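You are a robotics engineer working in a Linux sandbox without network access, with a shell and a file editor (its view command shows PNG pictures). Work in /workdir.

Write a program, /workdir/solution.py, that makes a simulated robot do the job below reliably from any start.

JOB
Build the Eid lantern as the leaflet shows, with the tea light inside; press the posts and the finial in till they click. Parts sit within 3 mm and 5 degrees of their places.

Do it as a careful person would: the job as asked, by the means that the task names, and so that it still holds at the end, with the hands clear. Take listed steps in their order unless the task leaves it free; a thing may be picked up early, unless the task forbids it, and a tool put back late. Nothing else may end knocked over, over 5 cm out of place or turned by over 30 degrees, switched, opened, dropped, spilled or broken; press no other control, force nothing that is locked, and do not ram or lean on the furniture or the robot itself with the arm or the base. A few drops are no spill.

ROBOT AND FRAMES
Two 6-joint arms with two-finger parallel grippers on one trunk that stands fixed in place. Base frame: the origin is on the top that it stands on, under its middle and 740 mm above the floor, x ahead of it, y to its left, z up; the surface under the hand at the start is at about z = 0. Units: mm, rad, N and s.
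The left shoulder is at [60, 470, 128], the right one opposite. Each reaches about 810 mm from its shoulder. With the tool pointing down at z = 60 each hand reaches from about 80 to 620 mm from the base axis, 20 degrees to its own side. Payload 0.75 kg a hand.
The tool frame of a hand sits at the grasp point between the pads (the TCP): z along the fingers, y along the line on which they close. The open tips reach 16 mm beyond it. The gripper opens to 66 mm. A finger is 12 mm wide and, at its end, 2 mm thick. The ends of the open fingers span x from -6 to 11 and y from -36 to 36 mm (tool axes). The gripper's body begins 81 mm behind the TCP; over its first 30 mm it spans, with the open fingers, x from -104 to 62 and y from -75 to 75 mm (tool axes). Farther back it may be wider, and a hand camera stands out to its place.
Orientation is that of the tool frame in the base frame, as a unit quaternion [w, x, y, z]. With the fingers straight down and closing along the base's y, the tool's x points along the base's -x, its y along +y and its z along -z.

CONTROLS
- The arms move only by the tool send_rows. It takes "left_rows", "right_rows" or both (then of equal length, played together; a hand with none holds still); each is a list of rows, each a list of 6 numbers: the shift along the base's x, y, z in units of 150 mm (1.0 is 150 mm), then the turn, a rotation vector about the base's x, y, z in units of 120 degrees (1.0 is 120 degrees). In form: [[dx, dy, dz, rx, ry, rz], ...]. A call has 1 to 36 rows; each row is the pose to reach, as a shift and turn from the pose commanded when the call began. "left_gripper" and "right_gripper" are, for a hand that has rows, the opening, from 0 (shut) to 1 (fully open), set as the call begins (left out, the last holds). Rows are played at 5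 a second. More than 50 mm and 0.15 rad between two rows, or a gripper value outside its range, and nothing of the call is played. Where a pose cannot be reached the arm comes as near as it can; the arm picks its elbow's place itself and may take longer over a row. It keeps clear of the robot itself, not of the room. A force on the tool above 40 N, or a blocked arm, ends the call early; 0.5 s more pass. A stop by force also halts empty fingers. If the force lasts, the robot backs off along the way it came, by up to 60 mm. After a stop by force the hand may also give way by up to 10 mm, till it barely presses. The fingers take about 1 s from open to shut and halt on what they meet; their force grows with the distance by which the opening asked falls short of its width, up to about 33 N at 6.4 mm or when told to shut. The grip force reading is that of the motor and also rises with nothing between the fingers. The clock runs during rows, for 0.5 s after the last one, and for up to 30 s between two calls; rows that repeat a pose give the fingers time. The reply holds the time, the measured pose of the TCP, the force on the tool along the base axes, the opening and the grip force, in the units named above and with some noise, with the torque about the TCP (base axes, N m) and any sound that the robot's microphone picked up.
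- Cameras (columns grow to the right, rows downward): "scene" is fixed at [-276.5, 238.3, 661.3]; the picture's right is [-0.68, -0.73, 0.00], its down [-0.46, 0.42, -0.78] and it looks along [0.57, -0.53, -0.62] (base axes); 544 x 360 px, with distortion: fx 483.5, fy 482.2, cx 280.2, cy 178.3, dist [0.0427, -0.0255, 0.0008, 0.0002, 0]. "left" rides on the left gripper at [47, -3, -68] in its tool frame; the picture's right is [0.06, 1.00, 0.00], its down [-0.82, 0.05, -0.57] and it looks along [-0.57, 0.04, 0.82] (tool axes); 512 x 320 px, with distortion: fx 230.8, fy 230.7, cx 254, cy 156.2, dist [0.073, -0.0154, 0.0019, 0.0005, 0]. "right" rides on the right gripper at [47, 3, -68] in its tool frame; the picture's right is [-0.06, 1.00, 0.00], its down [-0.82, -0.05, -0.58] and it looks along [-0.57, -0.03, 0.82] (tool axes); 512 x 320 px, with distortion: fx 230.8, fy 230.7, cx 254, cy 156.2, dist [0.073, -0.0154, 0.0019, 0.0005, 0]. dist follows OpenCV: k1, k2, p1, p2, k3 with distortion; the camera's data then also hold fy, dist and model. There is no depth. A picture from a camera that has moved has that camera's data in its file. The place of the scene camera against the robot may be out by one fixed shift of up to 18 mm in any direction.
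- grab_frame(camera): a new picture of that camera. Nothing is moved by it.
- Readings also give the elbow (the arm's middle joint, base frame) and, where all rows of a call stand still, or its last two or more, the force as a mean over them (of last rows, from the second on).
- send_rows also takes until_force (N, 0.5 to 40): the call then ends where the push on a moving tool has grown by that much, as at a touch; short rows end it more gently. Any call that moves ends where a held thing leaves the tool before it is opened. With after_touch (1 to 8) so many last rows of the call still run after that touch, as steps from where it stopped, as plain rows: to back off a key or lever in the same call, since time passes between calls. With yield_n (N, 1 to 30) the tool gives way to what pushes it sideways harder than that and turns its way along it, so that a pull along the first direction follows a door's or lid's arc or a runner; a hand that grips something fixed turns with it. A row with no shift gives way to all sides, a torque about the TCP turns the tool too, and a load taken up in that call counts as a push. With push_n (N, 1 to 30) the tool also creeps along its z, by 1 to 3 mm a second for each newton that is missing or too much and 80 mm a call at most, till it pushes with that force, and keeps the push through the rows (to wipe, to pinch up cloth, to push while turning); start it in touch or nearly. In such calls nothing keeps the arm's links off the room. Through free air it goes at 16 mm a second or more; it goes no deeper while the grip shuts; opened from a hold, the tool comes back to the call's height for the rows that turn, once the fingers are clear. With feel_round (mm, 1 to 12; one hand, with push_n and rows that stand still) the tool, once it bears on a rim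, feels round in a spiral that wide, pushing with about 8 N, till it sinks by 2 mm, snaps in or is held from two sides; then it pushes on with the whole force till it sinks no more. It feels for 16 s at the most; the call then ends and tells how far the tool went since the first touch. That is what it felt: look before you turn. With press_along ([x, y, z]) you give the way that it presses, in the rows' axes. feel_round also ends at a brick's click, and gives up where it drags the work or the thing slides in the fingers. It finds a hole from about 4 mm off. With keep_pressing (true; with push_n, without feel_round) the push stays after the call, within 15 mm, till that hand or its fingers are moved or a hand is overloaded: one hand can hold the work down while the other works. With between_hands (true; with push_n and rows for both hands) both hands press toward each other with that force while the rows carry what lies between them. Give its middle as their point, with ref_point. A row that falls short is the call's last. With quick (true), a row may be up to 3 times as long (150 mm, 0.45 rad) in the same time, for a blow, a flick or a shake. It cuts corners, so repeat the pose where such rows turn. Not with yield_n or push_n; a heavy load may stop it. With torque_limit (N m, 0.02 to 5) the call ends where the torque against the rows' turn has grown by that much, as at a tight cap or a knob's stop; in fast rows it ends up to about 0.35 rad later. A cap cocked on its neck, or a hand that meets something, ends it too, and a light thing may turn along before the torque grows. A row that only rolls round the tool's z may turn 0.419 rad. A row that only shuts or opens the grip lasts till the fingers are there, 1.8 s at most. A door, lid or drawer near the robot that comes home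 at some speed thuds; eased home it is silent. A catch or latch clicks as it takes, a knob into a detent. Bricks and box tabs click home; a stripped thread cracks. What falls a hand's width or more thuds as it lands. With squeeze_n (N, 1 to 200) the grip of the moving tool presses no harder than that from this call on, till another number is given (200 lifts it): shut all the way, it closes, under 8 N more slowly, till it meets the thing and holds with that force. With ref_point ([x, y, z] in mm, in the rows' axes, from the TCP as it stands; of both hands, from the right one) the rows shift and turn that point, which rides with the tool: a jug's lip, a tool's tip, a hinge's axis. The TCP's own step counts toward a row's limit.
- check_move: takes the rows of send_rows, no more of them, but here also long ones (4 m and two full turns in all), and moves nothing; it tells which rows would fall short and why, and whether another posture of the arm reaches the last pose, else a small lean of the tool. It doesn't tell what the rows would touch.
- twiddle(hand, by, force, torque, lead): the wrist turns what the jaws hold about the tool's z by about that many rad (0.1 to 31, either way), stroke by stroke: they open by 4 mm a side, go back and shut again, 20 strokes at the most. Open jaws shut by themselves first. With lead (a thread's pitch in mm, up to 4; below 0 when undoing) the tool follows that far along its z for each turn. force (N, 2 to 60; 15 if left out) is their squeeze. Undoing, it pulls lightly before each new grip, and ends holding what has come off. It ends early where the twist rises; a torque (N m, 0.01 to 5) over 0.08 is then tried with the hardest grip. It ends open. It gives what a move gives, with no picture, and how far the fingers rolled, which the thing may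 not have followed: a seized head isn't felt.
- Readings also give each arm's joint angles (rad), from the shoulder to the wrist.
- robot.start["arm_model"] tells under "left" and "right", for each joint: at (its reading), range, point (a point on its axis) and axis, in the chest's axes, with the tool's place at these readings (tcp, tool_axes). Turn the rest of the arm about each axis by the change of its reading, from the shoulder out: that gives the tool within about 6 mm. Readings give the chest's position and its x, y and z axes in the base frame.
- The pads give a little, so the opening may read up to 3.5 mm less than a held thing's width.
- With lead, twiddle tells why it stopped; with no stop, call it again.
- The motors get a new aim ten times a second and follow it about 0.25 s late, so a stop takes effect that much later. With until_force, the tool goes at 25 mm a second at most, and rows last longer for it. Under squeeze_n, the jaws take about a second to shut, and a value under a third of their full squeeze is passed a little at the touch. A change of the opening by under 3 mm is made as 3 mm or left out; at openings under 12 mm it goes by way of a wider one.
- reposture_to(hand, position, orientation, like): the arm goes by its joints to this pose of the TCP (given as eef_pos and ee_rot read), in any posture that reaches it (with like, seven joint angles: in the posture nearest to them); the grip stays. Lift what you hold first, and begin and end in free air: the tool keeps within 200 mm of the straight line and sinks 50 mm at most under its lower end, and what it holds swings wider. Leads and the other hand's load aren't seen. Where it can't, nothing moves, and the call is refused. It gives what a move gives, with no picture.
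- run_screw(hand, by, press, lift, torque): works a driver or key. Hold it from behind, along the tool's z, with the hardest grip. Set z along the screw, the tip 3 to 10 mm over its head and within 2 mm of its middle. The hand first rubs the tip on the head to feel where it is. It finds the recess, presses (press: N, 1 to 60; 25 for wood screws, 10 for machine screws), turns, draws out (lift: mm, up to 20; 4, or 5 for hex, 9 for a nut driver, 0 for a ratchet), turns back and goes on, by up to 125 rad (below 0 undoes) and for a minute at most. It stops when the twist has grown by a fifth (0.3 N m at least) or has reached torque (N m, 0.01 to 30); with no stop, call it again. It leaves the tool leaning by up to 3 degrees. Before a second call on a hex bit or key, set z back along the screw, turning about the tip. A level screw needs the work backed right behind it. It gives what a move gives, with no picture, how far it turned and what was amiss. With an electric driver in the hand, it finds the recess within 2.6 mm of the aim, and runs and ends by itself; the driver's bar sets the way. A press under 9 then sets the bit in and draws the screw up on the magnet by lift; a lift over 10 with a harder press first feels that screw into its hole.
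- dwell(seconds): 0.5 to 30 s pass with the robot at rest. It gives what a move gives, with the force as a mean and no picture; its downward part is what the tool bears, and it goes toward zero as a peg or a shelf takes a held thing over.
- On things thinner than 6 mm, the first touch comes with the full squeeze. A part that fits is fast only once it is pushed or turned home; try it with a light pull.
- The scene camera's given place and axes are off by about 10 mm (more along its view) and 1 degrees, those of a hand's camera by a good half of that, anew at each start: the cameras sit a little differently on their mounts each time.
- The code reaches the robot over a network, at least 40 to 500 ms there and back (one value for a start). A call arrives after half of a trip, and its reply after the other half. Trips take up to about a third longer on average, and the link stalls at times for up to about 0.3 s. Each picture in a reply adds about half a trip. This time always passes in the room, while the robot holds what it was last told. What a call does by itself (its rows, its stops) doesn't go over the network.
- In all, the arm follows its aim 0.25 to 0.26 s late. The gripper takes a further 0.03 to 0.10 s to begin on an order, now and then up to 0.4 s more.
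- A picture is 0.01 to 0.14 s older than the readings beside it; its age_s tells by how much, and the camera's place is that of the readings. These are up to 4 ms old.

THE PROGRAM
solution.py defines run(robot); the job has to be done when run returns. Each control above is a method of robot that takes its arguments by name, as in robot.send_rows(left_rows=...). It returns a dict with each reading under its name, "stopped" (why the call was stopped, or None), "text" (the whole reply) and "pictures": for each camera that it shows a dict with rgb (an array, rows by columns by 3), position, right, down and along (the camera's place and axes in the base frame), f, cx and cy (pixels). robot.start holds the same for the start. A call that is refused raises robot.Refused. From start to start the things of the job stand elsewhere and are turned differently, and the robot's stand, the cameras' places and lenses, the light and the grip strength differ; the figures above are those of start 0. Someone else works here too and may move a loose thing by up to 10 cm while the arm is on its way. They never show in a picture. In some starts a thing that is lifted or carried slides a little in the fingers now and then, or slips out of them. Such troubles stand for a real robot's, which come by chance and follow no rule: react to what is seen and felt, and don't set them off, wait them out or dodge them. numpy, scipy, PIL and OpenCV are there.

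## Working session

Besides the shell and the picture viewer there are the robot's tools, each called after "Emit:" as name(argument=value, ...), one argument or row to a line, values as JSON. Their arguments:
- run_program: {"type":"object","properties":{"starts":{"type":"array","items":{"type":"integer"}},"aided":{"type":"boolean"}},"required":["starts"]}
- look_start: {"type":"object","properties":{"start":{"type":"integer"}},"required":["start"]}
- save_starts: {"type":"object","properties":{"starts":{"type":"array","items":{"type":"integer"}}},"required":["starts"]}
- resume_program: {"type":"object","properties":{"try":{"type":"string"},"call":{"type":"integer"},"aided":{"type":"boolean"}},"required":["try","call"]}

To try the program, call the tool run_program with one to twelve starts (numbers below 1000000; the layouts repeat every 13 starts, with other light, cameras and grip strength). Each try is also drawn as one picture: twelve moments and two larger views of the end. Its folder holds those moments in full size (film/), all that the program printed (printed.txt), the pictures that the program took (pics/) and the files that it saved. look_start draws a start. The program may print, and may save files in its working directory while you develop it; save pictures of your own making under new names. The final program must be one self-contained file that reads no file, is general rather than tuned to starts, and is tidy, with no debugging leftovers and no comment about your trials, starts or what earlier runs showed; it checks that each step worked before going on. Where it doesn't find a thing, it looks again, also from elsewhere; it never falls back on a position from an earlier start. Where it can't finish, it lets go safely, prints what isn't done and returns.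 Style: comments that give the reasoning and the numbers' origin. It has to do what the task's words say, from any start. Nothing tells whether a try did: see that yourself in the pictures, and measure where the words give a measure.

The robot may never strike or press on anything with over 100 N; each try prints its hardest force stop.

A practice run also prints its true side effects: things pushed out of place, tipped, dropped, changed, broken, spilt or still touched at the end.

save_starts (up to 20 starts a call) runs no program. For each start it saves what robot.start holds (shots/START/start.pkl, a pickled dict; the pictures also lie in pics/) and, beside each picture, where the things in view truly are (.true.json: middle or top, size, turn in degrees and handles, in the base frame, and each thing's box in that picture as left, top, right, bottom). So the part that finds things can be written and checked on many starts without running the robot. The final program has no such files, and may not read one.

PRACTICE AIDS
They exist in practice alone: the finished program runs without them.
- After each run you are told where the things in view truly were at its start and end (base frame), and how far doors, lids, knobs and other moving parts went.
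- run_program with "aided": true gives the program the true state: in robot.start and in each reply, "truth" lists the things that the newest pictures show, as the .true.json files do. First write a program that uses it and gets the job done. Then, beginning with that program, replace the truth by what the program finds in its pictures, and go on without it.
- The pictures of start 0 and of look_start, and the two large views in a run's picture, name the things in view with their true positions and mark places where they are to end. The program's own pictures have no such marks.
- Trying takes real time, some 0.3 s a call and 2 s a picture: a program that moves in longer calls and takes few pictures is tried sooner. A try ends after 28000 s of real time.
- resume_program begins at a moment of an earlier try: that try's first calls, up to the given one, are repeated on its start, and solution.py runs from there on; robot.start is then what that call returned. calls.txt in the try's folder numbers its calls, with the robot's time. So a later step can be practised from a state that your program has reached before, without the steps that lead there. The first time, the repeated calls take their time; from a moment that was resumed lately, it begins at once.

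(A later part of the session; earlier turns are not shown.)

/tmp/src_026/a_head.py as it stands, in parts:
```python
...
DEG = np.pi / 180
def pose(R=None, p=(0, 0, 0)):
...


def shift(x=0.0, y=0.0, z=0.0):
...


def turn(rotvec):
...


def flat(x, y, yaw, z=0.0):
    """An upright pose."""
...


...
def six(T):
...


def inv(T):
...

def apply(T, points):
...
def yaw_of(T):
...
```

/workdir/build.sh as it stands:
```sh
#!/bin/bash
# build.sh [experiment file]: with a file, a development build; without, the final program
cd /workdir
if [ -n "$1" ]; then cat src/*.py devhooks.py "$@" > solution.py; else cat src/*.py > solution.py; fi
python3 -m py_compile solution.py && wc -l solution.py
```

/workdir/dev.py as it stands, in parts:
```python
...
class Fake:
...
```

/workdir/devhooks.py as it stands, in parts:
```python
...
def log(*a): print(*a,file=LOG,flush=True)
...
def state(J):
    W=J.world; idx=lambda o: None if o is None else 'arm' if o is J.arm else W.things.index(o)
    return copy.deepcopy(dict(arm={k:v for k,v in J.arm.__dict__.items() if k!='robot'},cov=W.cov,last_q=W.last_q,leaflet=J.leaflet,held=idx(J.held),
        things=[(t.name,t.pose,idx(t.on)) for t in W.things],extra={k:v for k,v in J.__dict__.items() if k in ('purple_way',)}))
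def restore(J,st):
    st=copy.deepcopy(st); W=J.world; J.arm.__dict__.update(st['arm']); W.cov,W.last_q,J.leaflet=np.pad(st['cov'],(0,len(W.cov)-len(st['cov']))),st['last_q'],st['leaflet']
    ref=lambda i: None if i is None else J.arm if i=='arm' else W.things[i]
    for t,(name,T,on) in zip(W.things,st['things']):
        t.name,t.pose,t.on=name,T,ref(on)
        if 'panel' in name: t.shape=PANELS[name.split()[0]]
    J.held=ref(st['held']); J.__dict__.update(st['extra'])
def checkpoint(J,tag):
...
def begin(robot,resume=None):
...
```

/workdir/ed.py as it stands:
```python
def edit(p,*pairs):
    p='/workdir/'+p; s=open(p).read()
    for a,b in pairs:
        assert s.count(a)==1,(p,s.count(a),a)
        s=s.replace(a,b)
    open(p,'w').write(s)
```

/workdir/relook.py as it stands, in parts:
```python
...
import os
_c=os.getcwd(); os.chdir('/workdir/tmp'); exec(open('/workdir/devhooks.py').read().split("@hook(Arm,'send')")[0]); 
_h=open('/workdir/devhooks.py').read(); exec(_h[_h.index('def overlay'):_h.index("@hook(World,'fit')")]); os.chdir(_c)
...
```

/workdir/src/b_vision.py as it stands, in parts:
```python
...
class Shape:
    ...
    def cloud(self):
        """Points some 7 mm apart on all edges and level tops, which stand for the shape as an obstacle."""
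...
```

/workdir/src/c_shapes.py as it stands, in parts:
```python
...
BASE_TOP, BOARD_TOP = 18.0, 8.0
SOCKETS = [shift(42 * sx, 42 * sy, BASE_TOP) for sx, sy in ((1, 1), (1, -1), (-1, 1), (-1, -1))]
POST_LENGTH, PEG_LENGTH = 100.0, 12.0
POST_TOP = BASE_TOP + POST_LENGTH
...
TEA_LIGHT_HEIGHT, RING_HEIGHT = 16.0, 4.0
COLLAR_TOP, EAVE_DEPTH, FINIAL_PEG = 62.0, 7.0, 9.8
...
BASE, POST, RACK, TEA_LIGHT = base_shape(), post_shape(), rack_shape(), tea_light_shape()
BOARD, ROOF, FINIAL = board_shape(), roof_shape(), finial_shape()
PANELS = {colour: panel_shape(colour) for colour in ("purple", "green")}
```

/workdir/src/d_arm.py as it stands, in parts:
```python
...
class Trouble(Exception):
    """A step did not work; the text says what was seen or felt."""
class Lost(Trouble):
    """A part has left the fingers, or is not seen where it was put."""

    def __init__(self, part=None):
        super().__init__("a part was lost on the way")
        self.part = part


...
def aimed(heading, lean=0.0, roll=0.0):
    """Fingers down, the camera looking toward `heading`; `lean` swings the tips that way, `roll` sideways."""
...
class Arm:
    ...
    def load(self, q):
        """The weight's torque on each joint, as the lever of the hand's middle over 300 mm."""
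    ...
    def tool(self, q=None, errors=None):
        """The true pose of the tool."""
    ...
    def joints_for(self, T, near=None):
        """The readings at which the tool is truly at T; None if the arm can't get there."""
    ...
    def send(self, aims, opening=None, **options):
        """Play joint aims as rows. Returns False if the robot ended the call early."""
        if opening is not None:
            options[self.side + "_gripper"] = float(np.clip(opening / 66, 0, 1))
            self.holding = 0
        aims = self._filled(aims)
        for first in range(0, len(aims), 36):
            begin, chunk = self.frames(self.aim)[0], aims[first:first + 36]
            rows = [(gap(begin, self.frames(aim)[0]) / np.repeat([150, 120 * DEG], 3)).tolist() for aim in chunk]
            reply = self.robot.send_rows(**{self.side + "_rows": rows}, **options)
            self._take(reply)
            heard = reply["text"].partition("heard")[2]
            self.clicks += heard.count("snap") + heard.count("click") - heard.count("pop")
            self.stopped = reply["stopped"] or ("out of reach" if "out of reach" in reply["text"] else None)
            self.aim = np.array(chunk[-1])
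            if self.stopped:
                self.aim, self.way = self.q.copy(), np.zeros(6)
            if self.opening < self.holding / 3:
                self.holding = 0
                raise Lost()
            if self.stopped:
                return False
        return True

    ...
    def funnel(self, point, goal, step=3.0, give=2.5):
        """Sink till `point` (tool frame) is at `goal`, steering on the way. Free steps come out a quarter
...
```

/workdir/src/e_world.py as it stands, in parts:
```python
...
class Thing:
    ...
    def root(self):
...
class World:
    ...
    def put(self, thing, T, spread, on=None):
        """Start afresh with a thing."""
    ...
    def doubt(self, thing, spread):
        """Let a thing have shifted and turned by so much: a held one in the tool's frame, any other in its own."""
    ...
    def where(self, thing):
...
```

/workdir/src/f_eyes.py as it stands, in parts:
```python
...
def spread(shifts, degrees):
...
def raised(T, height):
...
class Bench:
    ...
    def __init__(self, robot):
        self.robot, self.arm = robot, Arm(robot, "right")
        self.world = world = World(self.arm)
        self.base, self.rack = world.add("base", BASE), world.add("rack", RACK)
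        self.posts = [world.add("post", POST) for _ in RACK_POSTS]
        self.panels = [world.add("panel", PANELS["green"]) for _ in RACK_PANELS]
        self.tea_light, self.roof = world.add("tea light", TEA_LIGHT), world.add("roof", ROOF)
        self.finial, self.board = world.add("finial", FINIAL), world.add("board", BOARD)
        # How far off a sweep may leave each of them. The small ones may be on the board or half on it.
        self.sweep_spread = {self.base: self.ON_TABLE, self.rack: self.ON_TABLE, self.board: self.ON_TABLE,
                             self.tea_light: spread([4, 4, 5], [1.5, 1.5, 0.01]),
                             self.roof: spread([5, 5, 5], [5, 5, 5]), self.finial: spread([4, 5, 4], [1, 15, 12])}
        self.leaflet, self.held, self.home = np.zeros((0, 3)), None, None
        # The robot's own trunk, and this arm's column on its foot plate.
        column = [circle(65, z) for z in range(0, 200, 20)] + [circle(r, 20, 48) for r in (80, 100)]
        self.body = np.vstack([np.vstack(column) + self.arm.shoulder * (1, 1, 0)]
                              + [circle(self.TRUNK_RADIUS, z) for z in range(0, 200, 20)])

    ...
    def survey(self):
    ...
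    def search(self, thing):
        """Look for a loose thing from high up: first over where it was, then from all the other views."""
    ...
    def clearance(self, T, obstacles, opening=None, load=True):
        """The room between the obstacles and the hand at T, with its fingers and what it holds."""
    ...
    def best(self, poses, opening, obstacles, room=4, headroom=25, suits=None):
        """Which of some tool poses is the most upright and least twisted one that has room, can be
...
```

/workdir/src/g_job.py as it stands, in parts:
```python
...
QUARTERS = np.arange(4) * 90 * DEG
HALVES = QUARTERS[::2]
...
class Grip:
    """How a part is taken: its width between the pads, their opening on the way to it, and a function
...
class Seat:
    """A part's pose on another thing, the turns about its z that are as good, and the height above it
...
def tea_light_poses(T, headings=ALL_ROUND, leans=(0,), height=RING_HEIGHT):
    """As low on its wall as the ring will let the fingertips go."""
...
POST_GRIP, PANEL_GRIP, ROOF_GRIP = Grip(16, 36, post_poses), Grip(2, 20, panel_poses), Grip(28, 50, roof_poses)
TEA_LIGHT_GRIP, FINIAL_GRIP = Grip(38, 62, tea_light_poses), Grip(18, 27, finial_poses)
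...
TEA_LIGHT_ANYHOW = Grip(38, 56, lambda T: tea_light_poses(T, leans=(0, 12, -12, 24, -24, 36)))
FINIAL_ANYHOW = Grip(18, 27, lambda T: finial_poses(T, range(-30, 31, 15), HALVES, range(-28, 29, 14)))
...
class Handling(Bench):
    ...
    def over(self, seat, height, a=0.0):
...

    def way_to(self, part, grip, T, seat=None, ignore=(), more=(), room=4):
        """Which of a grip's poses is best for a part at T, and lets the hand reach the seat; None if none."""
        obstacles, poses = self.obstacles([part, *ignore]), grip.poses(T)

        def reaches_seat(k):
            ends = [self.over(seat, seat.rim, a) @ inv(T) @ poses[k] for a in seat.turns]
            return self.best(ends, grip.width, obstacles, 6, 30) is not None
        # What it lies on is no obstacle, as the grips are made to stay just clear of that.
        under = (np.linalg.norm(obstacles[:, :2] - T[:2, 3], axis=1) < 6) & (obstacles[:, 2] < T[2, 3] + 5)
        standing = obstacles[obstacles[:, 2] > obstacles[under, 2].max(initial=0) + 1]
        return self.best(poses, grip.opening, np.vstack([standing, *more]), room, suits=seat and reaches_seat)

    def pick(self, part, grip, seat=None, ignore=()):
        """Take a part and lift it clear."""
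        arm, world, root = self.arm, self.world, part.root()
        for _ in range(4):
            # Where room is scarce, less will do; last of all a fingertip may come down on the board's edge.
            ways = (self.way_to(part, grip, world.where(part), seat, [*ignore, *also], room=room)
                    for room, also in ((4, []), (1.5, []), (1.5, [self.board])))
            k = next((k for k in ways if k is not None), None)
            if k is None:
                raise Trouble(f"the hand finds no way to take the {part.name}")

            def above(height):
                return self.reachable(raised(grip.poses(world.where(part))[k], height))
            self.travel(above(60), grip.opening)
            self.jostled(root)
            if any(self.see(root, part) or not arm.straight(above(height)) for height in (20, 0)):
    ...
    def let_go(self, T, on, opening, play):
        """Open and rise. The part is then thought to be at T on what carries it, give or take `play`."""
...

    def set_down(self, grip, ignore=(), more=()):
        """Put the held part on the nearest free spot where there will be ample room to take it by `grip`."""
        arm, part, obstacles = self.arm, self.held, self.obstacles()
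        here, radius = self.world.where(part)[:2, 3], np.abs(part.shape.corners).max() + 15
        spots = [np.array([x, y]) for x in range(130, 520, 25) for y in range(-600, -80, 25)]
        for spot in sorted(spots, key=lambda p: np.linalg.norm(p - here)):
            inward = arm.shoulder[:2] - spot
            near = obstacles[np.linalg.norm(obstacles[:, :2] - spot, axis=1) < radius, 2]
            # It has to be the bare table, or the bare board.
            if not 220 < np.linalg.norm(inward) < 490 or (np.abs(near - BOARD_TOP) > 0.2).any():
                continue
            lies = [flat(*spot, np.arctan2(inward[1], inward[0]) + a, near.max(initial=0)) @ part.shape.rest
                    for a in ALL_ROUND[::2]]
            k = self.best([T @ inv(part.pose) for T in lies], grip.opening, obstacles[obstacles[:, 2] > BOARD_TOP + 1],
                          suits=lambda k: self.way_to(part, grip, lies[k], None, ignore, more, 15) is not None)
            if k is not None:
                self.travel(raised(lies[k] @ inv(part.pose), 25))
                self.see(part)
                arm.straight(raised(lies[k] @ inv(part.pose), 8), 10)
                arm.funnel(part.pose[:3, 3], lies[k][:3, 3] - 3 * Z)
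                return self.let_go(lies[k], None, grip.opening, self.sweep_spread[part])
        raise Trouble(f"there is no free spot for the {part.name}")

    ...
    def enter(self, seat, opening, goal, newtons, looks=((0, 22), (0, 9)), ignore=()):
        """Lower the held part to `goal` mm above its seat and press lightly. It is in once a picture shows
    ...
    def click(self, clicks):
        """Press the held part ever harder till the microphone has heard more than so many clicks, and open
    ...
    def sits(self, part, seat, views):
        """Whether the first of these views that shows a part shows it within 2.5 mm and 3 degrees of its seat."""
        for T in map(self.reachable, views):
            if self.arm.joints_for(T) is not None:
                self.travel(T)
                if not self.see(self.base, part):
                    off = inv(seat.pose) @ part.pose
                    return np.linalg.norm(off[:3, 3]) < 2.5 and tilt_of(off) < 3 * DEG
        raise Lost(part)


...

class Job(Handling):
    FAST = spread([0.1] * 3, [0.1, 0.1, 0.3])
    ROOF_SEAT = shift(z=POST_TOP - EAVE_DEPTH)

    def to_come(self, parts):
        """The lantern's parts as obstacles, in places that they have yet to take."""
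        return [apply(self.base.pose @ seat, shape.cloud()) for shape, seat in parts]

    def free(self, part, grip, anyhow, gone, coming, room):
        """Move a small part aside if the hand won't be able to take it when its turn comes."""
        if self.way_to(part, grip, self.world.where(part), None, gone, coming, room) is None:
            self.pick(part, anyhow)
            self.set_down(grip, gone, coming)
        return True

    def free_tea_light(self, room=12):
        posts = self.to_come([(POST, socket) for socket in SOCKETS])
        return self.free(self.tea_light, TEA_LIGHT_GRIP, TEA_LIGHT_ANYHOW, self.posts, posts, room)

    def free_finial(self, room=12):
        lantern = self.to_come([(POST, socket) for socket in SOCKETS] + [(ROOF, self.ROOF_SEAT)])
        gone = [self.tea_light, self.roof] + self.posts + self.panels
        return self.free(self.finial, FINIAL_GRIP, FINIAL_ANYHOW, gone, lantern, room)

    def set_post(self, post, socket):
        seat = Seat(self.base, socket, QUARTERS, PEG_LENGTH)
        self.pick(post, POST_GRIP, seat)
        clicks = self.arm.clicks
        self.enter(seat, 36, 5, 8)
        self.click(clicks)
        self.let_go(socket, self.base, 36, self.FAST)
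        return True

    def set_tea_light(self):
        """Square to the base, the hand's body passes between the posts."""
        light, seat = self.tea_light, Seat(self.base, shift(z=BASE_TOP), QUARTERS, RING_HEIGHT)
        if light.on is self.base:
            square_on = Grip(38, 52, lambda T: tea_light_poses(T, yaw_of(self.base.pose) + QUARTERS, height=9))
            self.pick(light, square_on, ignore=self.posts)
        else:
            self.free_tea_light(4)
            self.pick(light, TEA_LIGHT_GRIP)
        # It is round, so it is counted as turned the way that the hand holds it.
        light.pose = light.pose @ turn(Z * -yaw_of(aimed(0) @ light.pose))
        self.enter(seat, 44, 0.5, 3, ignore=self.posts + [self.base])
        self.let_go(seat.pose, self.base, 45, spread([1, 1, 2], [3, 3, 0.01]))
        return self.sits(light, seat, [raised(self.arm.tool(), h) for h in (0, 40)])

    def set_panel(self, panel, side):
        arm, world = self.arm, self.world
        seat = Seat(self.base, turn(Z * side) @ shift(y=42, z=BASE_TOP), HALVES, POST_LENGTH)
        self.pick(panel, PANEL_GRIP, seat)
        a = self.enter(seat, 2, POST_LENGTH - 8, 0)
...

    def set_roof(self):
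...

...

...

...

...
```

View /tmp/s.png

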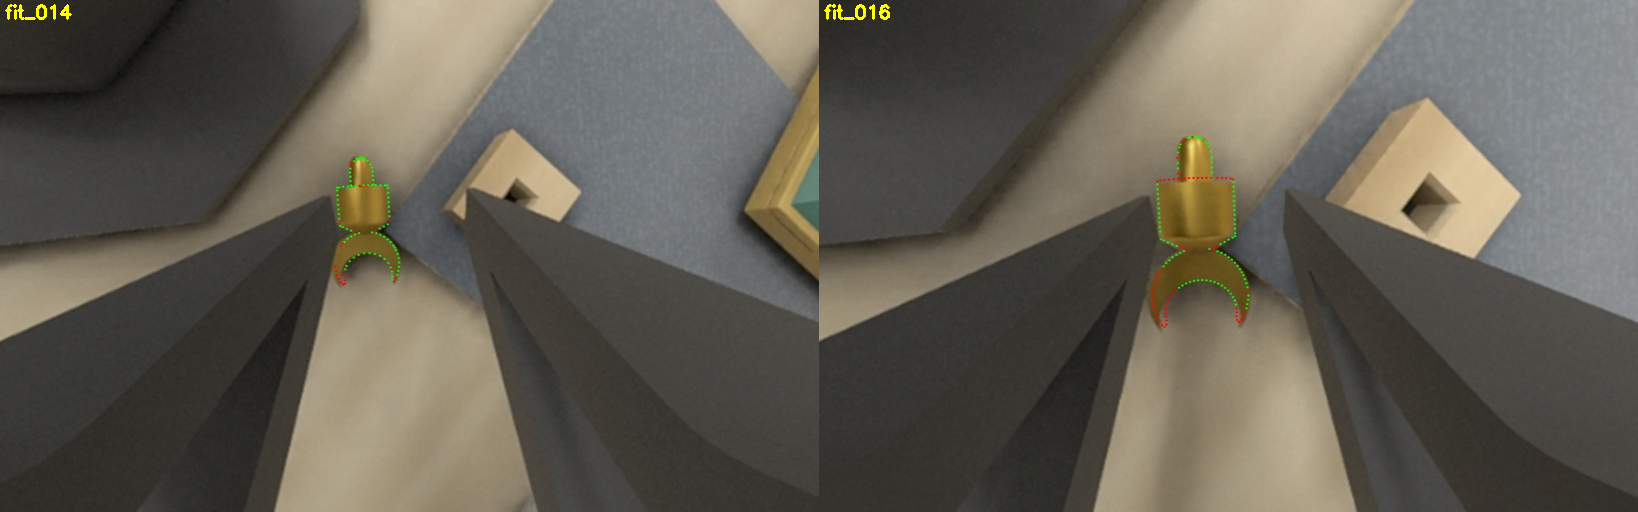

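```bash
cd /workdir && python3 - <<'E'
from ed import edit
edit('src/g_job.py',
('''            # Where room is scarce, less will do; last of all a fingertip may come down on the board's edge.
            ways = (self.way_to(part, grip, world.where(part), seat, [*ignore, *also], room=room)
                    for room, also in ((4, []), (1.5, []), (1.5, [self.board])))
''','''            # Where room is scarce, less will do; last of all a fingertip may graze an edge.
            ways = (self.way_to(part, grip, world.where(part), seat, ignore, room=room) for room in (4, 1.5, -1))
'''),
('''    def way_to(self, part, grip, T, seat=None, ignore=(), more=(), room=4):
        """Which of a grip's poses is best for a part at T, and lets the hand reach the seat; None if none."""
        obstacles, poses = self.obstacles([part, *ignore]), grip.poses(T)

        def reaches_seat(k):
            ends = [self.over(seat, seat.rim, a) @ inv(T) @ poses[k] for a in seat.turns]
            return self.best(ends, grip.width, obstacles, 6, 30) is not None
''','''    def way_to(self, part, grip, T, seat=None, ignore=(), coming=(), room=4):
        """Which of a grip's poses is best for a part at T; None if there is none. The hand is to reach the
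        seat with it, and to be 12 mm clear of obstacles yet to come, as pressing drags the base that far."""
        obstacles, poses = self.obstacles([part, *ignore]), grip.poses(T)

        def suits(k):
            ends = [self.over(seat, seat.rim, a) @ inv(T) @ poses[k] for a in seat.turns] if seat else []
            return (all(self.best([poses[k]], grip.opening, cloud, 12) is not None for cloud in coming)
                    and (not seat or self.best(ends, grip.width, obstacles, 6, 30) is not None))
'''),
('''np.vstack([standing, *more]), room, suits=seat and reaches_seat)''','''standing, room, suits=suits)'''),
('''    def set_down(self, grip, ignore=(), more=()):''','''    def set_down(self, grip, ignore=(), coming=()):'''),
('''None, ignore, more, 15)''','''None, ignore, coming, 12)'''))
s=open('/workdir/src/g_job.py').read()
s=s[:s.index('class Job(')]+'''class Job(Handling):
    FAST = spread([0.1] * 3, [0.1, 0.1, 0.3])

    def plan(self):
        """Every part's seat, in the leaflet's order.

        The hand will stand the finial up pointing square to the green panels, and its wrist can't do
        that along the line from the shoulder. So the purple panels are to face more nearly that way."""
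        x, y, _ = abs(apply(inv(self.base.pose), self.arm.shoulder))
        purple = 0.0 if y > x else 90 * DEG
        self.seats = {post: Seat(self.base, socket, QUARTERS, PEG_LENGTH) for post, socket in zip(self.posts, SOCKETS)}
        self.seats[self.tea_light] = Seat(self.base, shift(z=BASE_TOP), QUARTERS, RING_HEIGHT)
        panels = sorted(self.panels, key=lambda panel: panel.shape is not PANELS["purple"])
        for panel, side in zip(panels, purple + QUARTERS[[0, 2, 1, 3]]):
            self.seats[panel] = Seat(self.base, turn(Z * side) @ shift(y=42, z=BASE_TOP), HALVES, POST_LENGTH)
        self.seats[self.roof] = Seat(self.base, shift(z=POST_TOP - EAVE_DEPTH), QUARTERS, EAVE_DEPTH)
        self.seats[self.finial] = Seat(self.roof, flat(0, 0, purple + 90 * DEG, COLLAR_TOP), HALVES, FINIAL_PEG)

    def free(self, part):
        """Move a small part aside if the hand won't be able to take it once the earlier parts are in."""
        grip, anyhow = (FINIAL_GRIP, FINIAL_ANYHOW) if part is self.finial else (TEA_LIGHT_GRIP, TEA_LIGHT_ANYHOW)
        order = list(self.seats)
        earlier = [t for t in order[:order.index(part)] if t.root() is not self.base]
        coming = [apply(self.over(self.seats[t], 0), t.shape.cloud()) for t in earlier]
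        if self.way_to(part, grip, self.world.where(part), None, earlier, coming) is None:
            self.pick(part, anyhow)
            self.set_down(grip, earlier, coming)
        return True

    def set_post(self, post):
        seat = self.seats[post]
        self.pick(post, POST_GRIP, seat)
        clicks = self.arm.clicks
        self.enter(seat, 36, 5, 8)
        self.click(clicks)
        self.let_go(seat.pose, self.base, 36, self.FAST)
        return True

    def set_tea_light(self, light):
        """Square to the base, the hand's body passes between the posts."""
        seat = self.seats[light]
        if light.on is self.base:
            square_on = Grip(38, 52, lambda T: tea_light_poses(T, yaw_of(self.base.pose) + QUARTERS, height=9))
            self.pick(light, square_on, ignore=self.posts)
        else:
            self.free(light)
            self.pick(light, TEA_LIGHT_GRIP)
        # It is round, so it is counted as turned the way that the hand holds it.
        light.pose = light.pose @ turn(Z * -yaw_of(aimed(0) @ light.pose))
        self.enter(seat, 44, 0.5, 3, ignore=self.posts + [self.base])
        self.let_go(seat.pose, self.base, 45, spread([1, 1, 2], [3, 3, 0.01]))
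        return self.sits(light, seat, [raised(self.arm.tool(), h) for h in (0, 40)])

    def set_panel(self, panel):
        arm, world, seat = self.arm, self.world, self.seats[panel]
        self.pick(panel, PANEL_GRIP, seat)
        a = self.enter(seat, 2, POST_LENGTH - 8, 0)
        # It goes down till it stands, or till the fingers are about to meet a post.
        posts = np.vstack([apply(world.where(post), POST.cloud()) for post in self.posts])
        lowest = next(h for h in range(0, 200, 2)
                      if self.clearance(self.over(seat, h, a) @ inv(panel.pose), posts, load=False) > 1)
        arm.funnel(panel.pose[:3, 3], self.over(seat, lowest + 1)[:3, 3], 15, 6)
        self.let_go(seat.pose, self.base, 16, spread([0.3, 0.3, 3], [0.2, 0.2, 0.2]))
        # Its height shows only from the side.
        across = self.over(seat, 0)[:3, 1]
        return self.sits(panel, seat, [shift(*across * way) @ arm.tool() for way in (-70, 70, -45, 45)])

    def set_roof(self, roof):
        """The roof hides the lantern from the hand's camera, so that is looked at from both sides."""
        seat = self.seats[roof]
        self.pick(roof, ROOF_GRIP, seat)
        self.enter(seat, 50, 0, 4, ((110, 35), (-110, 35)))
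        self.let_go(seat.pose, self.base, 44, spread([1.5, 1.5, 2.5], [2, 2, 1.5]))
        return self.sits(roof, seat, [self.arm.tool() @ shift(y=way) for way in (125, -125, 90, -90)])

    def set_finial(self, finial):
        seat = self.seats[finial]
        self.free(finial)
        self.pick(finial, FINIAL_GRIP, seat)
        self.world.doubt(finial, spread([0, 0, 0], [4, 1, 2]))
        clicks = self.arm.clicks
        self.enter(seat, 20, 3, 5)
        self.click(clicks)
        self.let_go(seat.pose, self.roof, 36, self.FAST)
        return True

    def steps(self):
        setters = {POST: self.set_post, TEA_LIGHT: self.set_tea_light, ROOF: self.set_roof, FINIAL: self.set_finial}
        return ([(self.free, self.tea_light), (self.free, self.finial)]
                + [(setters.get(part.shape, self.set_panel), part) for part in self.seats])

    def do(self, step, part):
        """Repeat a step till it reports success, finding the part again if it is lost on the way."""
        for _ in range(4):
            try:
                if step(part):
                    return
            except Lost:
                self.held = None
                self.search(part)
        raise Trouble(f"the {part.name} does not stay in its place")
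'''
s=s.replace('raise Lost(part)','raise Lost(f"the {part.name} is not seen in its place")')
open('/workdir/src/g_job.py','w').write(s)
edit('src/d_arm.py',('''it was put."""

    def __init__(self, part=None):
        super().__init__("a part was lost on the way")
        self.part = part
''','''it was put."""
'''),('raise Lost()','raise Lost("the part has left the fingers")'))
edit('src/f_eyes.py',('self.leaflet, self.held, self.home = np.zeros((0, 3)), None, None','self.leaflet, self.held, self.home, self.seats = np.zeros((0, 3)), None, None, {}'))
edit('devhooks.py',("if k in ('purple_way',)}))","if k in ('purple_way',)},seats=[(idx(t),idx(s.on),s.pose,s.turns,s.rim) for t,s in J.seats.items()]))"),
("J.__dict__.update(st['extra'])","J.__dict__.update(st['extra']); J.seats={ref(t):Seat(ref(o),*r) for t,o,*r in st.get('seats',[])}; J.arm.__dict__.setdefault('holding',0)"))
E
cat > x_all.py <<'E'
def run(robot):
    J=begin(robot)
    try:
        J.survey(); J.plan(); checkpoint(J,'survey')
        for n,(step,part) in enumerate(J.steps()):
            J.do(step,part); checkpoint(J,'%02d'%n)
    except Exception as e:
        log(traceback.format_exc()); print('FAILED',repr(e))
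E
./build.sh x_all.py
cat > /tmp/t.py <<'E'
import sys,time; sys.path.insert(0,'/workdir')
from relook import *
import glob
for r in sorted(glob.glob('runs/02[56]_start*'),key=lambda r:int(r.split('start')[1])):
    n=int(r.split('start')[1]); J=Job(Fake(n)); st=pickle.load(open(r+'/cp_survey.pkl','rb')); restore(J,st); J.plan()
    t=time.time(); W=J.world; out=[]
    class Done(Exception): pass
    def pick(part,grip):
        ks=[J.way_to(part,grip,part.pose,room=r) for r in (4,1.5,-1)]; k=next((k for k in ks if k is not None),None); out.append((part.name,ks))
        if k is None: raise Done
        part.pose=inv(grip.poses(part.pose)[k])@part.pose; P=grip.poses(W.where(part))[k]; J.arm.q=J.arm.joints_for(raised(P,22)); part.on=J.arm; J.held=part
    def travel(T): out.append(six(T@J.held.pose)[:3].round()); J.held.pose=raised(T@J.held.pose,-25); J.held.on=None; J.held=None; raise Done
    J.pick=pick; J.travel=travel
    for p in (J.tea_light,J.finial):
        try: J.free(p)
        except Done: pass
    print(n,out,'%.1fs'%(time.time()-t))
E
python3 /tmp/t.py
```

```text
1771 solution.pyTraceback (most recent call last):
  File "/tmp/t.py", line 15, in <module>
    try: J.free(p)
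         ~~~~~~^^^
  File "/workdir/src/g_job.py", line 307, in free
    self.set_down(grip, earlier, coming)
    ~~~~~~~~~~~~~^^^^^^^^^^^^^^^^^^^^^^^
  File "/workdir/src/g_job.py", line 178, in set_down
    here, radius = self.world.where(part)[:2, 3], np.abs(part.shape.corners).max() + 15
                   ~~~~~~~~~~~~~~~~^^^^^^
  File "/workdir/src/e_world.py", line 49, in where
    carrier = np.eye(4) if thing.on is None else self.arm.tool() if thing.on is self.arm else self.where(thing.on)
                                                 ~~~~~~~~~~~~~^^
  File "/workdir/src/d_arm.py", line 108, in tool
    return self.frames(q + errors[:6] + np.r_[0, errors[6:10], 0] * self.load(q))[0] @ nudge(errors[10:])
                       ~~^~~~~~~~~~~~
TypeError: unsupported operand type(s) for +: 'NoneType' and 'float'
```

```bash
cd /workdir && sed -i 's/part.pose=inv(grip.poses(part.pose)\[k\])@part.pose; P=grip.poses(W.where(part))\[k\];/P=grip.poses(part.pose)[k]; part.pose=inv(P)@part.pose;/' /tmp/t.py && python3 /tmp/t.py
```

```text
1 [('tea light', [108, 36, 36]), array([ 455., -275.,   25.])] 7.3s
2 [('finial', [12, 12, 12]), array([ 180., -275.,   34.])] 0.9s
3 [('finial', [37, 37, 37]), array([ 330., -225.,   34.])] 0.6s
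4 [('finial', [None, None, 7]), array([ 305., -475.,   42.])] 0.7s
5 [('tea light', [30, 30, 30]), array([ 355., -300.,   33.])] 21.6s
6 [('finial', [12, 12, 12]), array([ 355., -375.,   42.])] 0.6s
7 [('finial', [12, 12, 12]), array([ 230., -300.,   34.])] 0.8s
8 [('tea light', [18, 18, 18]), array([ 455., -200.,   25.]), ('finial', [37, 37, 37]), array([ 380., -300.,   42.])] 17.8s
9 [] 0.2s
10 [] 0.1s
11 [('tea light', [None, None, None]), ('finial', [12, 12, 12]), array([ 355., -475.,   42.])] 2.3s
12 [('finial', [37, 37, 12]), array([ 180., -175.,   34.])] 1.7s
```

```bash
cd /workdir && python3 - <<'E'
from ed import edit
edit('src/g_job.py',
('''            k = self.best([T @ inv(part.pose) for T in lies], grip.opening, obstacles[obstacles[:, 2] > BOARD_TOP + 1],
                          suits=lambda k: self.way_to(part, grip, lies[k], None, ignore, coming, 12) is not None)
''','''
            def suits(k):
                return self.way_to(part, grip, lies[k], None, ignore, coming, 12) is not None
            # A round part suits in all its turns or in none.
            if not part.shape.repeats and not suits(0):
                continue
            standing = obstacles[obstacles[:, 2] > BOARD_TOP + 1]
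            k = self.best([T @ inv(part.pose) for T in lies], grip.opening, standing, suits=suits)
'''))
E
./build.sh x_all.py; python3 /tmp/t.py | grep tea
```

```text
1777 solution.py
1 [('tea light', [108, 36, 36]), array([ 455., -275.,   25.])] 2.5s
5 [('tea light', [30, 30, 30]), array([ 355., -300.,   33.])] 4.5s
8 [('tea light', [18, 18, 18]), array([ 455., -200.,   25.]), ('finial', [37, 37, 37]), array([ 380., -300.,   42.])] 5.5s
11 [('tea light', [None, None, None]), ('finial', [12, 12, 12]), array([ 355., -475.,   42.])] 2.3s
```

Emit:
run_program(
  starts=[8,11,7,15,16,17],
  aided=true,
)

```text
start 8: the program ran to its end; ended at 415 s after 238 calls; force stops 0; side effects: lantern light is still touched; picture: runs/029_start8/film.png
truly, at the start (base frame, mm): lantern base middle [281.0, -224.0, 11.0], turned -102.0 degrees; green lantern panel middle [381.0, -54.0, 57.0], turned -106.0 degrees; purple lantern panel middle [348.0, -45.0, 57.0], turned -106.0 degrees; purple lantern panel middle [283.0, -26.0, 57.0], turned -106.0 degrees; green lantern panel middle [316.0, -35.0, 57.0], turned -106.0 degrees; battery tea light middle [397.0, -202.0, 18.0], turned -54.0 degrees; lantern roof middle [386.0, -456.0, 37.0], turned 0.0 degrees; lantern post middle [190.0, 31.0, 65.0], turned -106.0 degrees; lantern post middle [174.0, -23.0, 65.0], turned -106.0 degrees; lantern post middle [242.0, 16.0, 65.0], turned -106.0 degrees; lantern post middle [226.0, -38.0, 65.0], turned -106.0 degrees; crescent finial middle [459.0, -275.0, 9.0], turned 101.0 degrees; lantern parts rack middle [273.0, -23.0, 11.0], turned -106.0 degrees; green t-shirt middle [304.0, 208.0, 23.0], its own corners (two of the hem, then the upper outer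 ends) [[215.0, 188.0, 2.0], [285.0, 129.0, 15.0], [359.0, 120.0, 11.0], [269.0, 309.0, 1.0]], the middle of its top edge [411.0, 175.0, 14.0], 24% lying open; lantern parts board middle [295.0, -395.0, 10.0], turned -96.0 degrees; lantern leaflet middle [605.0, -221.0, 133.0], turned -90.0 degrees
truly, at the end (base frame, mm): lantern base middle [274.0, -214.0, 11.0], turned -110.0 degrees; green lantern panel middle [380.0, -54.0, 56.0], turned -107.0 degrees; purple lantern panel middle [347.0, -44.0, 56.0], turned -107.0 degrees; purple lantern panel middle [283.0, -24.0, 57.0], turned -107.0 degrees; green lantern panel middle [316.0, -34.0, 57.0], turned -107.0 degrees; battery tea light middle [264.0, -217.0, 284.0], turned -112.0 degrees; lantern roof middle [386.0, -456.0, 37.0], turned 0.0 degrees; lantern post middle [299.0, -268.0, 62.0], turned -110.0 degrees; lantern post middle [220.0, -239.0, 62.0], turned -111.0 degrees; lantern post middle [328.0, -190.0, 62.0], turned -110.0 degrees; lantern post middle [250.0, -160.0, 62.0], turned -111.0 degrees; crescent finial middle [453.0, -285.0, 9.0], turned -3.0 degrees; green t-shirt middle [304.0, 208.0, 23.0], its own corners (two of the hem, then the upper outer ends) [[215.0, 188.0, 2.0], [285.0, 129.0, 15.0], [359.0, 120.0, 11.0], [269.0, 309.0, 1.0]], the middle of its top edge [411.0, 175.0, 14.0], 24% lying open; lantern parts board middle [295.0, -395.0, 10.0], turned -96.0 degrees; lantern parts rack middle [273.0, -21.0, 11.0], turned -107.0 degrees; lantern leaflet middle [605.0, -221.0, 133.0], turned -90.0 degrees
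FAILED Trouble('the tea light does not go into its place')

start 11: the program ran to its end; ended at 477 s after 327 calls; force stops 0; side effects: lantern panel4 is still touched; picture: runs/029_start11/film.png
truly, at the start (base frame, mm): lantern base middle [402.0, -250.0, 11.0], turned -7.0 degrees; green lantern panel middle [415.0, -57.0, 57.0], turned -91.0 degrees; purple lantern panel middle [382.0, -57.0, 57.0], turned -91.0 degrees; purple lantern panel middle [314.0, -56.0, 57.0], turned -91.0 degrees; green lantern panel middle [348.0, -57.0, 57.0], turned -91.0 degrees; battery tea light middle [409.0, -365.0, 26.0], turned -110.0 degrees; lantern roof middle [167.0, -213.0, 31.0], turned -14.0 degrees; lantern post middle [208.0, -27.0, 65.0], turned -91.0 degrees; lantern post middle [207.0, -83.0, 65.0], turned -91.0 degrees; lantern post middle [263.0, -27.0, 65.0], turned -91.0 degrees; lantern post middle [262.0, -83.0, 65.0], turned -91.0 degrees; crescent finial middle [373.0, -458.0, 17.0], turned 154.0 degrees; lantern parts board middle [308.0, -423.0, 10.0], turned -94.0 degrees; lantern leaflet middle [604.0, -239.0, 133.0], turned -90.0 degrees; green t-shirt middle [304.0, 208.0, 23.0], its own corners (two of the hem, then the upper outer ends) [[215.0, 188.0, 2.0], [285.0, 129.0, 15.0], [359.0, 120.0, 11.0], [269.0, 309.0, 1.0]], the middle of its top edge [411.0, 175.0, 14.0], 24% lying open; lantern parts rack middle [303.0, -56.0, 11.0], turned -91.0 degrees
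truly, at the end (base frame, mm): lantern base middle [394.0, -260.0, 11.0], turned -6.0 degrees; green lantern panel middle [415.0, -58.0, 56.0], turned -91.0 degrees; purple lantern panel middle [436.0, -264.0, 67.0], turned -96.0 degrees; purple lantern panel middle [352.0, -255.0, 67.0], turned -97.0 degrees; green lantern panel middle [388.0, -299.0, 183.0], turned 173.0 degrees; battery tea light middle [395.0, -260.0, 36.0], turned -117.0 degrees; lantern roof middle [167.0, -213.0, 31.0], turned -14.0 degrees; lantern post middle [431.0, -306.0, 62.0], turned 174.0 degrees; lantern post middle [348.0, -297.0, 62.0], turned 173.0 degrees; lantern post middle [441.0, -223.0, 62.0], turned 174.0 degrees; lantern post middle [357.0, -213.0, 62.0], turned -97.0 degrees; crescent finial middle [373.0, -458.0, 17.0], turned 154.0 degrees; lantern parts board middle [308.0, -423.0, 10.0], turned -94.0 degrees; lantern leaflet middle [604.0, -239.0, 133.0], turned -90.0 degrees; green t-shirt middle [304.0, 208.0, 23.0], its own corners (two of the hem, then the upper outer ends) [[215.0, 188.0, 2.0], [285.0, 129.0, 15.0], [359.0, 120.0, 11.0], [269.0, 309.0, 1.0]], the middle of its top edge [411.0, 175.0, 14.0], 24% lying open; lantern parts rack middle [303.0, -56.0, 11.0], turned -91.0 degrees
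FAILED Trouble('the green panel does not go into its place')

start 7: the program ran to its end; ended at 625 s after 340 calls; force stops 0; side effects: none; picture: runs/029_start7/film.png
truly, at the start (base frame, mm): lantern base middle [372.0, -252.0, 11.0], turned 140.0 degrees; green lantern panel middle [381.0, -18.0, 57.0], turned -94.0 degrees; purple lantern panel middle [347.0, -16.0, 57.0], turned -94.0 degrees; purple lantern panel middle [279.0, -11.0, 57.0], turned -94.0 degrees; green lantern panel middle [313.0, -13.0, 57.0], turned -94.0 degrees; battery tea light middle [126.0, -339.0, 18.0], turned 2.0 degrees; lantern roof middle [384.0, -474.0, 39.0], turned 73.0 degrees; lantern post middle [175.0, 24.0, 65.0], turned -94.0 degrees; lantern post middle [172.0, -32.0, 65.0], turned -94.0 degrees; lantern post middle [230.0, 20.0, 65.0], turned -94.0 degrees; lantern post middle [226.0, -36.0, 65.0], turned -94.0 degrees; crescent finial middle [233.0, -281.0, 9.0], turned -175.0 degrees; lantern parts rack middle [268.0, -11.0, 11.0], turned -94.0 degrees; lantern parts board middle [313.0, -444.0, 10.0], turned -92.0 degrees; green t-shirt middle [304.0, 208.0, 23.0], its own corners (two of the hem, then the upper outer ends) [[215.0, 188.0, 2.0], [285.0, 129.0, 15.0], [359.0, 120.0, 11.0], [269.0, 309.0, 1.0]], the middle of its top edge [411.0, 175.0, 14.0], 24% lying open; lantern leaflet middle [584.0, -268.0, 133.0], turned -91.0 degrees
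truly, at the end (base frame, mm): lantern base middle [363.0, -256.0, 11.0], turned 139.0 degrees; green lantern panel middle [331.0, -229.0, 67.0], turned -131.0 degrees; purple lantern panel middle [391.0, -225.0, 67.0], turned 139.0 degrees; purple lantern panel middle [336.0, -288.0, 67.0], turned 139.0 degrees; green lantern panel middle [394.0, -284.0, 67.0], turned -131.0 degrees; lantern roof middle [363.0, -256.0, 142.0], turned 139.0 degrees; lantern post middle [304.0, -260.0, 62.0], turned -131.0 degrees; lantern post middle [422.0, -252.0, 62.0], turned -131.0 degrees; lantern post middle [359.0, -197.0, 62.0], turned -131.0 degrees; crescent finial middle [363.0, -256.0, 186.0], turned -134.0 degrees; lantern leaflet middle [584.0, -268.0, 133.0], turned -91.0 degrees; lantern parts board middle [313.0, -444.0, 10.0], turned -92.0 degrees; green t-shirt middle [304.0, 208.0, 23.0], its own corners (two of the hem, then the upper outer ends) [[215.0, 188.0, 2.0], [285.0, 129.0, 15.0], [359.0, 120.0, 11.0], [269.0, 309.0, 1.0]], the middle of its top edge [411.0, 175.0, 14.0], 24% lying open; lantern parts rack middle [268.0, -12.0, 11.0], turned -93.0 degrees

start 15: the program ran to its end; ended at 490 s after 340 calls; force stops 0; side effects: none; picture: runs/029_start15/film.png
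truly, at the start (base frame, mm): lantern base middle [330.0, -213.0, 11.0], turned 171.0 degrees; green lantern panel middle [420.0, 38.0, 57.0], turned -67.0 degrees; purple lantern panel middle [389.0, 25.0, 57.0], turned -67.0 degrees; purple lantern panel middle [326.0, -2.0, 57.0], turned -67.0 degrees; green lantern panel middle [357.0, 11.0, 57.0], turned -67.0 degrees; battery tea light middle [229.0, -354.0, 26.0], turned -151.0 degrees; lantern roof middle [423.0, -448.0, 39.0], turned 1.0 degrees; lantern post middle [218.0, -18.0, 65.0], turned -67.0 degrees; lantern post middle [240.0, -69.0, 65.0], turned -67.0 degrees; lantern post middle [269.0, 4.0, 65.0], turned -67.0 degrees; lantern post middle [291.0, -48.0, 65.0], turned -67.0 degrees; crescent finial middle [151.0, -272.0, 9.0], turned 148.0 degrees; lantern parts board middle [322.0, -439.0, 10.0], turned -98.0 degrees; green t-shirt middle [304.0, 208.0, 23.0], its own corners (two of the hem, then the upper outer ends) [[215.0, 188.0, 2.0], [285.0, 129.0, 15.0], [359.0, 120.0, 11.0], [269.0, 309.0, 1.0]], the middle of its top edge [411.0, 175.0, 14.0], 24% lying open; lantern leaflet middle [619.0, -220.0, 133.0], turned -90.0 degrees
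truly, at the end (base frame, mm): lantern base middle [322.0, -208.0, 11.0], turned 170.0 degrees; green lantern panel middle [281.0, -201.0, 67.0], turned -100.0 degrees; purple lantern panel middle [329.0, -167.0, 67.0], turned 170.0 degrees; lantern roof middle [322.0, -208.0, 142.0], turned 81.0 degrees; lantern post middle [274.0, -242.0, 62.0], turned -10.0 degrees; lantern post middle [371.0, -174.0, 62.0], turned -10.0 degrees; lantern post middle [288.0, -159.0, 62.0], turned -11.0 degrees; crescent finial middle [322.0, -209.0, 186.0], turned 80.0 degrees; lantern parts rack middle [316.0, -7.0, 11.0], turned -67.0 degrees; green t-shirt middle [304.0, 208.0, 23.0], its own corners (two of the hem, then the upper outer ends) [[215.0, 188.0, 2.0], [285.0, 129.0, 15.0], [359.0, 120.0, 11.0], [269.0, 309.0, 1.0]], the middle of its top edge [411.0, 175.0, 14.0], 24% lying open; lantern parts board middle [322.0, -439.0, 10.0], turned -98.0 degrees; lantern leaflet middle [619.0, -220.0, 133.0], turned -90.0 degrees

start 16: the program ran to its end; ended at 575 s after 373 calls; force stops 0; side effects: none; picture: runs/029_start16/film.png
truly, at the start (base frame, mm): lantern base middle [425.0, -204.0, 11.0], turned 83.0 degrees; green lantern panel middle [356.0, 36.0, 57.0], turned -66.0 degrees; purple lantern panel middle [325.0, 22.0, 57.0], turned -66.0 degrees; purple lantern panel middle [263.0, -6.0, 57.0], turned -66.0 degrees; green lantern panel middle [294.0, 8.0, 57.0], turned -66.0 degrees; battery tea light middle [200.0, -519.0, 18.0], turned -153.0 degrees; lantern roof middle [191.0, -316.0, 37.0], turned -117.0 degrees; lantern post middle [155.0, -24.0, 65.0], turned -66.0 degrees; lantern post middle [178.0, -75.0, 65.0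], turned -66.0 degrees; lantern post middle [205.0, -1.0, 65.0], turned -66.0 degrees; lantern post middle [228.0, -52.0, 65.0], turned -66.0 degrees; crescent finial middle [311.0, -223.0, 9.0], turned -28.0 degrees; lantern parts board middle [289.0, -397.0, 10.0], turned -93.0 degrees; green t-shirt middle [304.0, 208.0, 23.0], its own corners (two of the hem, then the upper outer ends) [[215.0, 188.0, 2.0], [285.0, 129.0, 15.0], [359.0, 120.0, 11.0], [269.0, 309.0, 1.0]], the middle of its top edge [411.0, 175.0, 14.0], 24% lying open; lantern leaflet middle [619.0, -220.0, 133.0], turned -90.0 degrees; lantern parts rack middle [253.0, -10.0, 11.0], turned -66.0 degrees
truly, at the end (base frame, mm): lantern base middle [421.0, -205.0, 11.0], turned 84.0 degrees; green lantern panel middle [425.0, -163.0, 67.0], turned 174.0 degrees; purple lantern panel middle [380.0, -201.0, 67.0], turned -96.0 degrees; lantern roof middle [422.0, -205.0, 142.0], turned 174.0 degrees; lantern post middle [375.0, -243.0, 62.0], turned 174.0 degrees; lantern post middle [383.0, -159.0, 62.0], turned -6.0 degrees; crescent finial middle [422.0, -205.0, 186.0], turned -7.0 degrees; lantern leaflet middle [619.0, -220.0, 133.0], turned -90.0 degrees; green t-shirt middle [304.0, 208.0, 23.0], its own corners (two of the hem, then the upper outer ends) [[215.0, 188.0, 2.0], [285.0, 129.0, 15.0], [359.0, 120.0, 11.0], [269.0, 309.0, 1.0]], the middle of its top edge [411.0, 175.0, 14.0], 24% lying open; lantern parts rack middle [253.0, -11.0, 11.0], turned -66.0 degrees; lantern parts board middle [289.0, -397.0, 10.0], turned -93.0 degrees

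start 17: the program ran to its end; ended at 476 s after 262 calls; force stops 0; side effects: none; picture: runs/029_start17/film.png
truly, at the start (base frame, mm): lantern base middle [281.0, -191.0, 11.0], turned 177.0 degrees; green lantern panel middle [462.0, -46.0, 57.0], turned -96.0 degrees; purple lantern panel middle [428.0, -43.0, 57.0], turned -96.0 degrees; purple lantern panel middle [360.0, -36.0, 57.0], turned -96.0 degrees; green lantern panel middle [394.0, -40.0, 57.0], turned -96.0 degrees; battery tea light middle [349.0, -537.0, 18.0], turned -109.0 degrees; lantern roof middle [376.0, -325.0, 39.0], turned -88.0 degrees; lantern post middle [258.0, 2.0, 65.0], turned -96.0 degrees; lantern post middle [252.0, -54.0, 65.0], turned -96.0 degrees; lantern post middle [312.0, -4.0, 65.0], turned -96.0 degrees; lantern post middle [307.0, -59.0, 65.0], turned -96.0 degrees; crescent finial middle [203.0, -482.0, 9.0], turned 40.0 degrees; lantern parts board middle [325.0, -405.0, 10.0], turned -90.0 degrees; green t-shirt middle [304.0, 208.0, 23.0], its own corners (two of the hem, then the upper outer ends) [[215.0, 188.0, 2.0], [285.0, 129.0, 15.0], [359.0, 120.0, 11.0], [269.0, 309.0, 1.0]], the middle of its top edge [411.0, 175.0, 14.0], 24% lying open; lantern leaflet middle [612.0, -211.0, 133.0], turned -92.0 degrees; lantern parts rack middle [349.0, -35.0, 11.0], turned -96.0 degrees
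truly, at the end (base frame, mm): lantern base middle [290.0, -210.0, 17.0], turned 174.0 degrees; green lantern panel middle [462.0, -45.0, 56.0], turned -96.0 degrees; purple lantern panel middle [296.0, -108.0, 21.0], turned -172.0 degrees; purple lantern panel middle [286.0, -246.0, 76.0], turned 174.0 degrees; green lantern panel middle [394.0, -38.0, 56.0], turned -96.0 degrees; battery tea light middle [290.0, -208.0, 41.0], turned 4.0 degrees; lantern roof middle [376.0, -324.0, 39.0], turned -88.0 degrees; lantern post middle [327.0, -251.0, 72.0], turned 175.0 degrees; lantern post middle [244.0, -242.0, 72.0], turned -96.0 degrees; lantern post middle [337.0, -168.0, 63.0], turned -96.0 degrees; lantern post middle [253.0, -159.0, 63.0], turned -95.0 degrees; crescent finial middle [321.0, -476.0, 17.0], turned 60.0 degrees; green t-shirt middle [304.0, 208.0, 23.0], its own corners (two of the hem, then the upper outer ends) [[215.0, 188.0, 2.0], [285.0, 129.0, 15.0], [359.0, 120.0, 11.0], [269.0, 309.0, 1.0]], the middle of its top edge [411.0, 175.0, 14.0], 24% lying open; lantern parts rack middle [351.0, -34.0, 11.0], turned -96.0 degrees; lantern parts board middle [325.0, -405.0, 10.0], turned -90.0 degrees; lantern leaflet middle [612.0, -211.0, 133.0], turned -92.0 degrees
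FAILED KeyError(<<run_path>.Thing object at 0x7f021c5aa450>)
```

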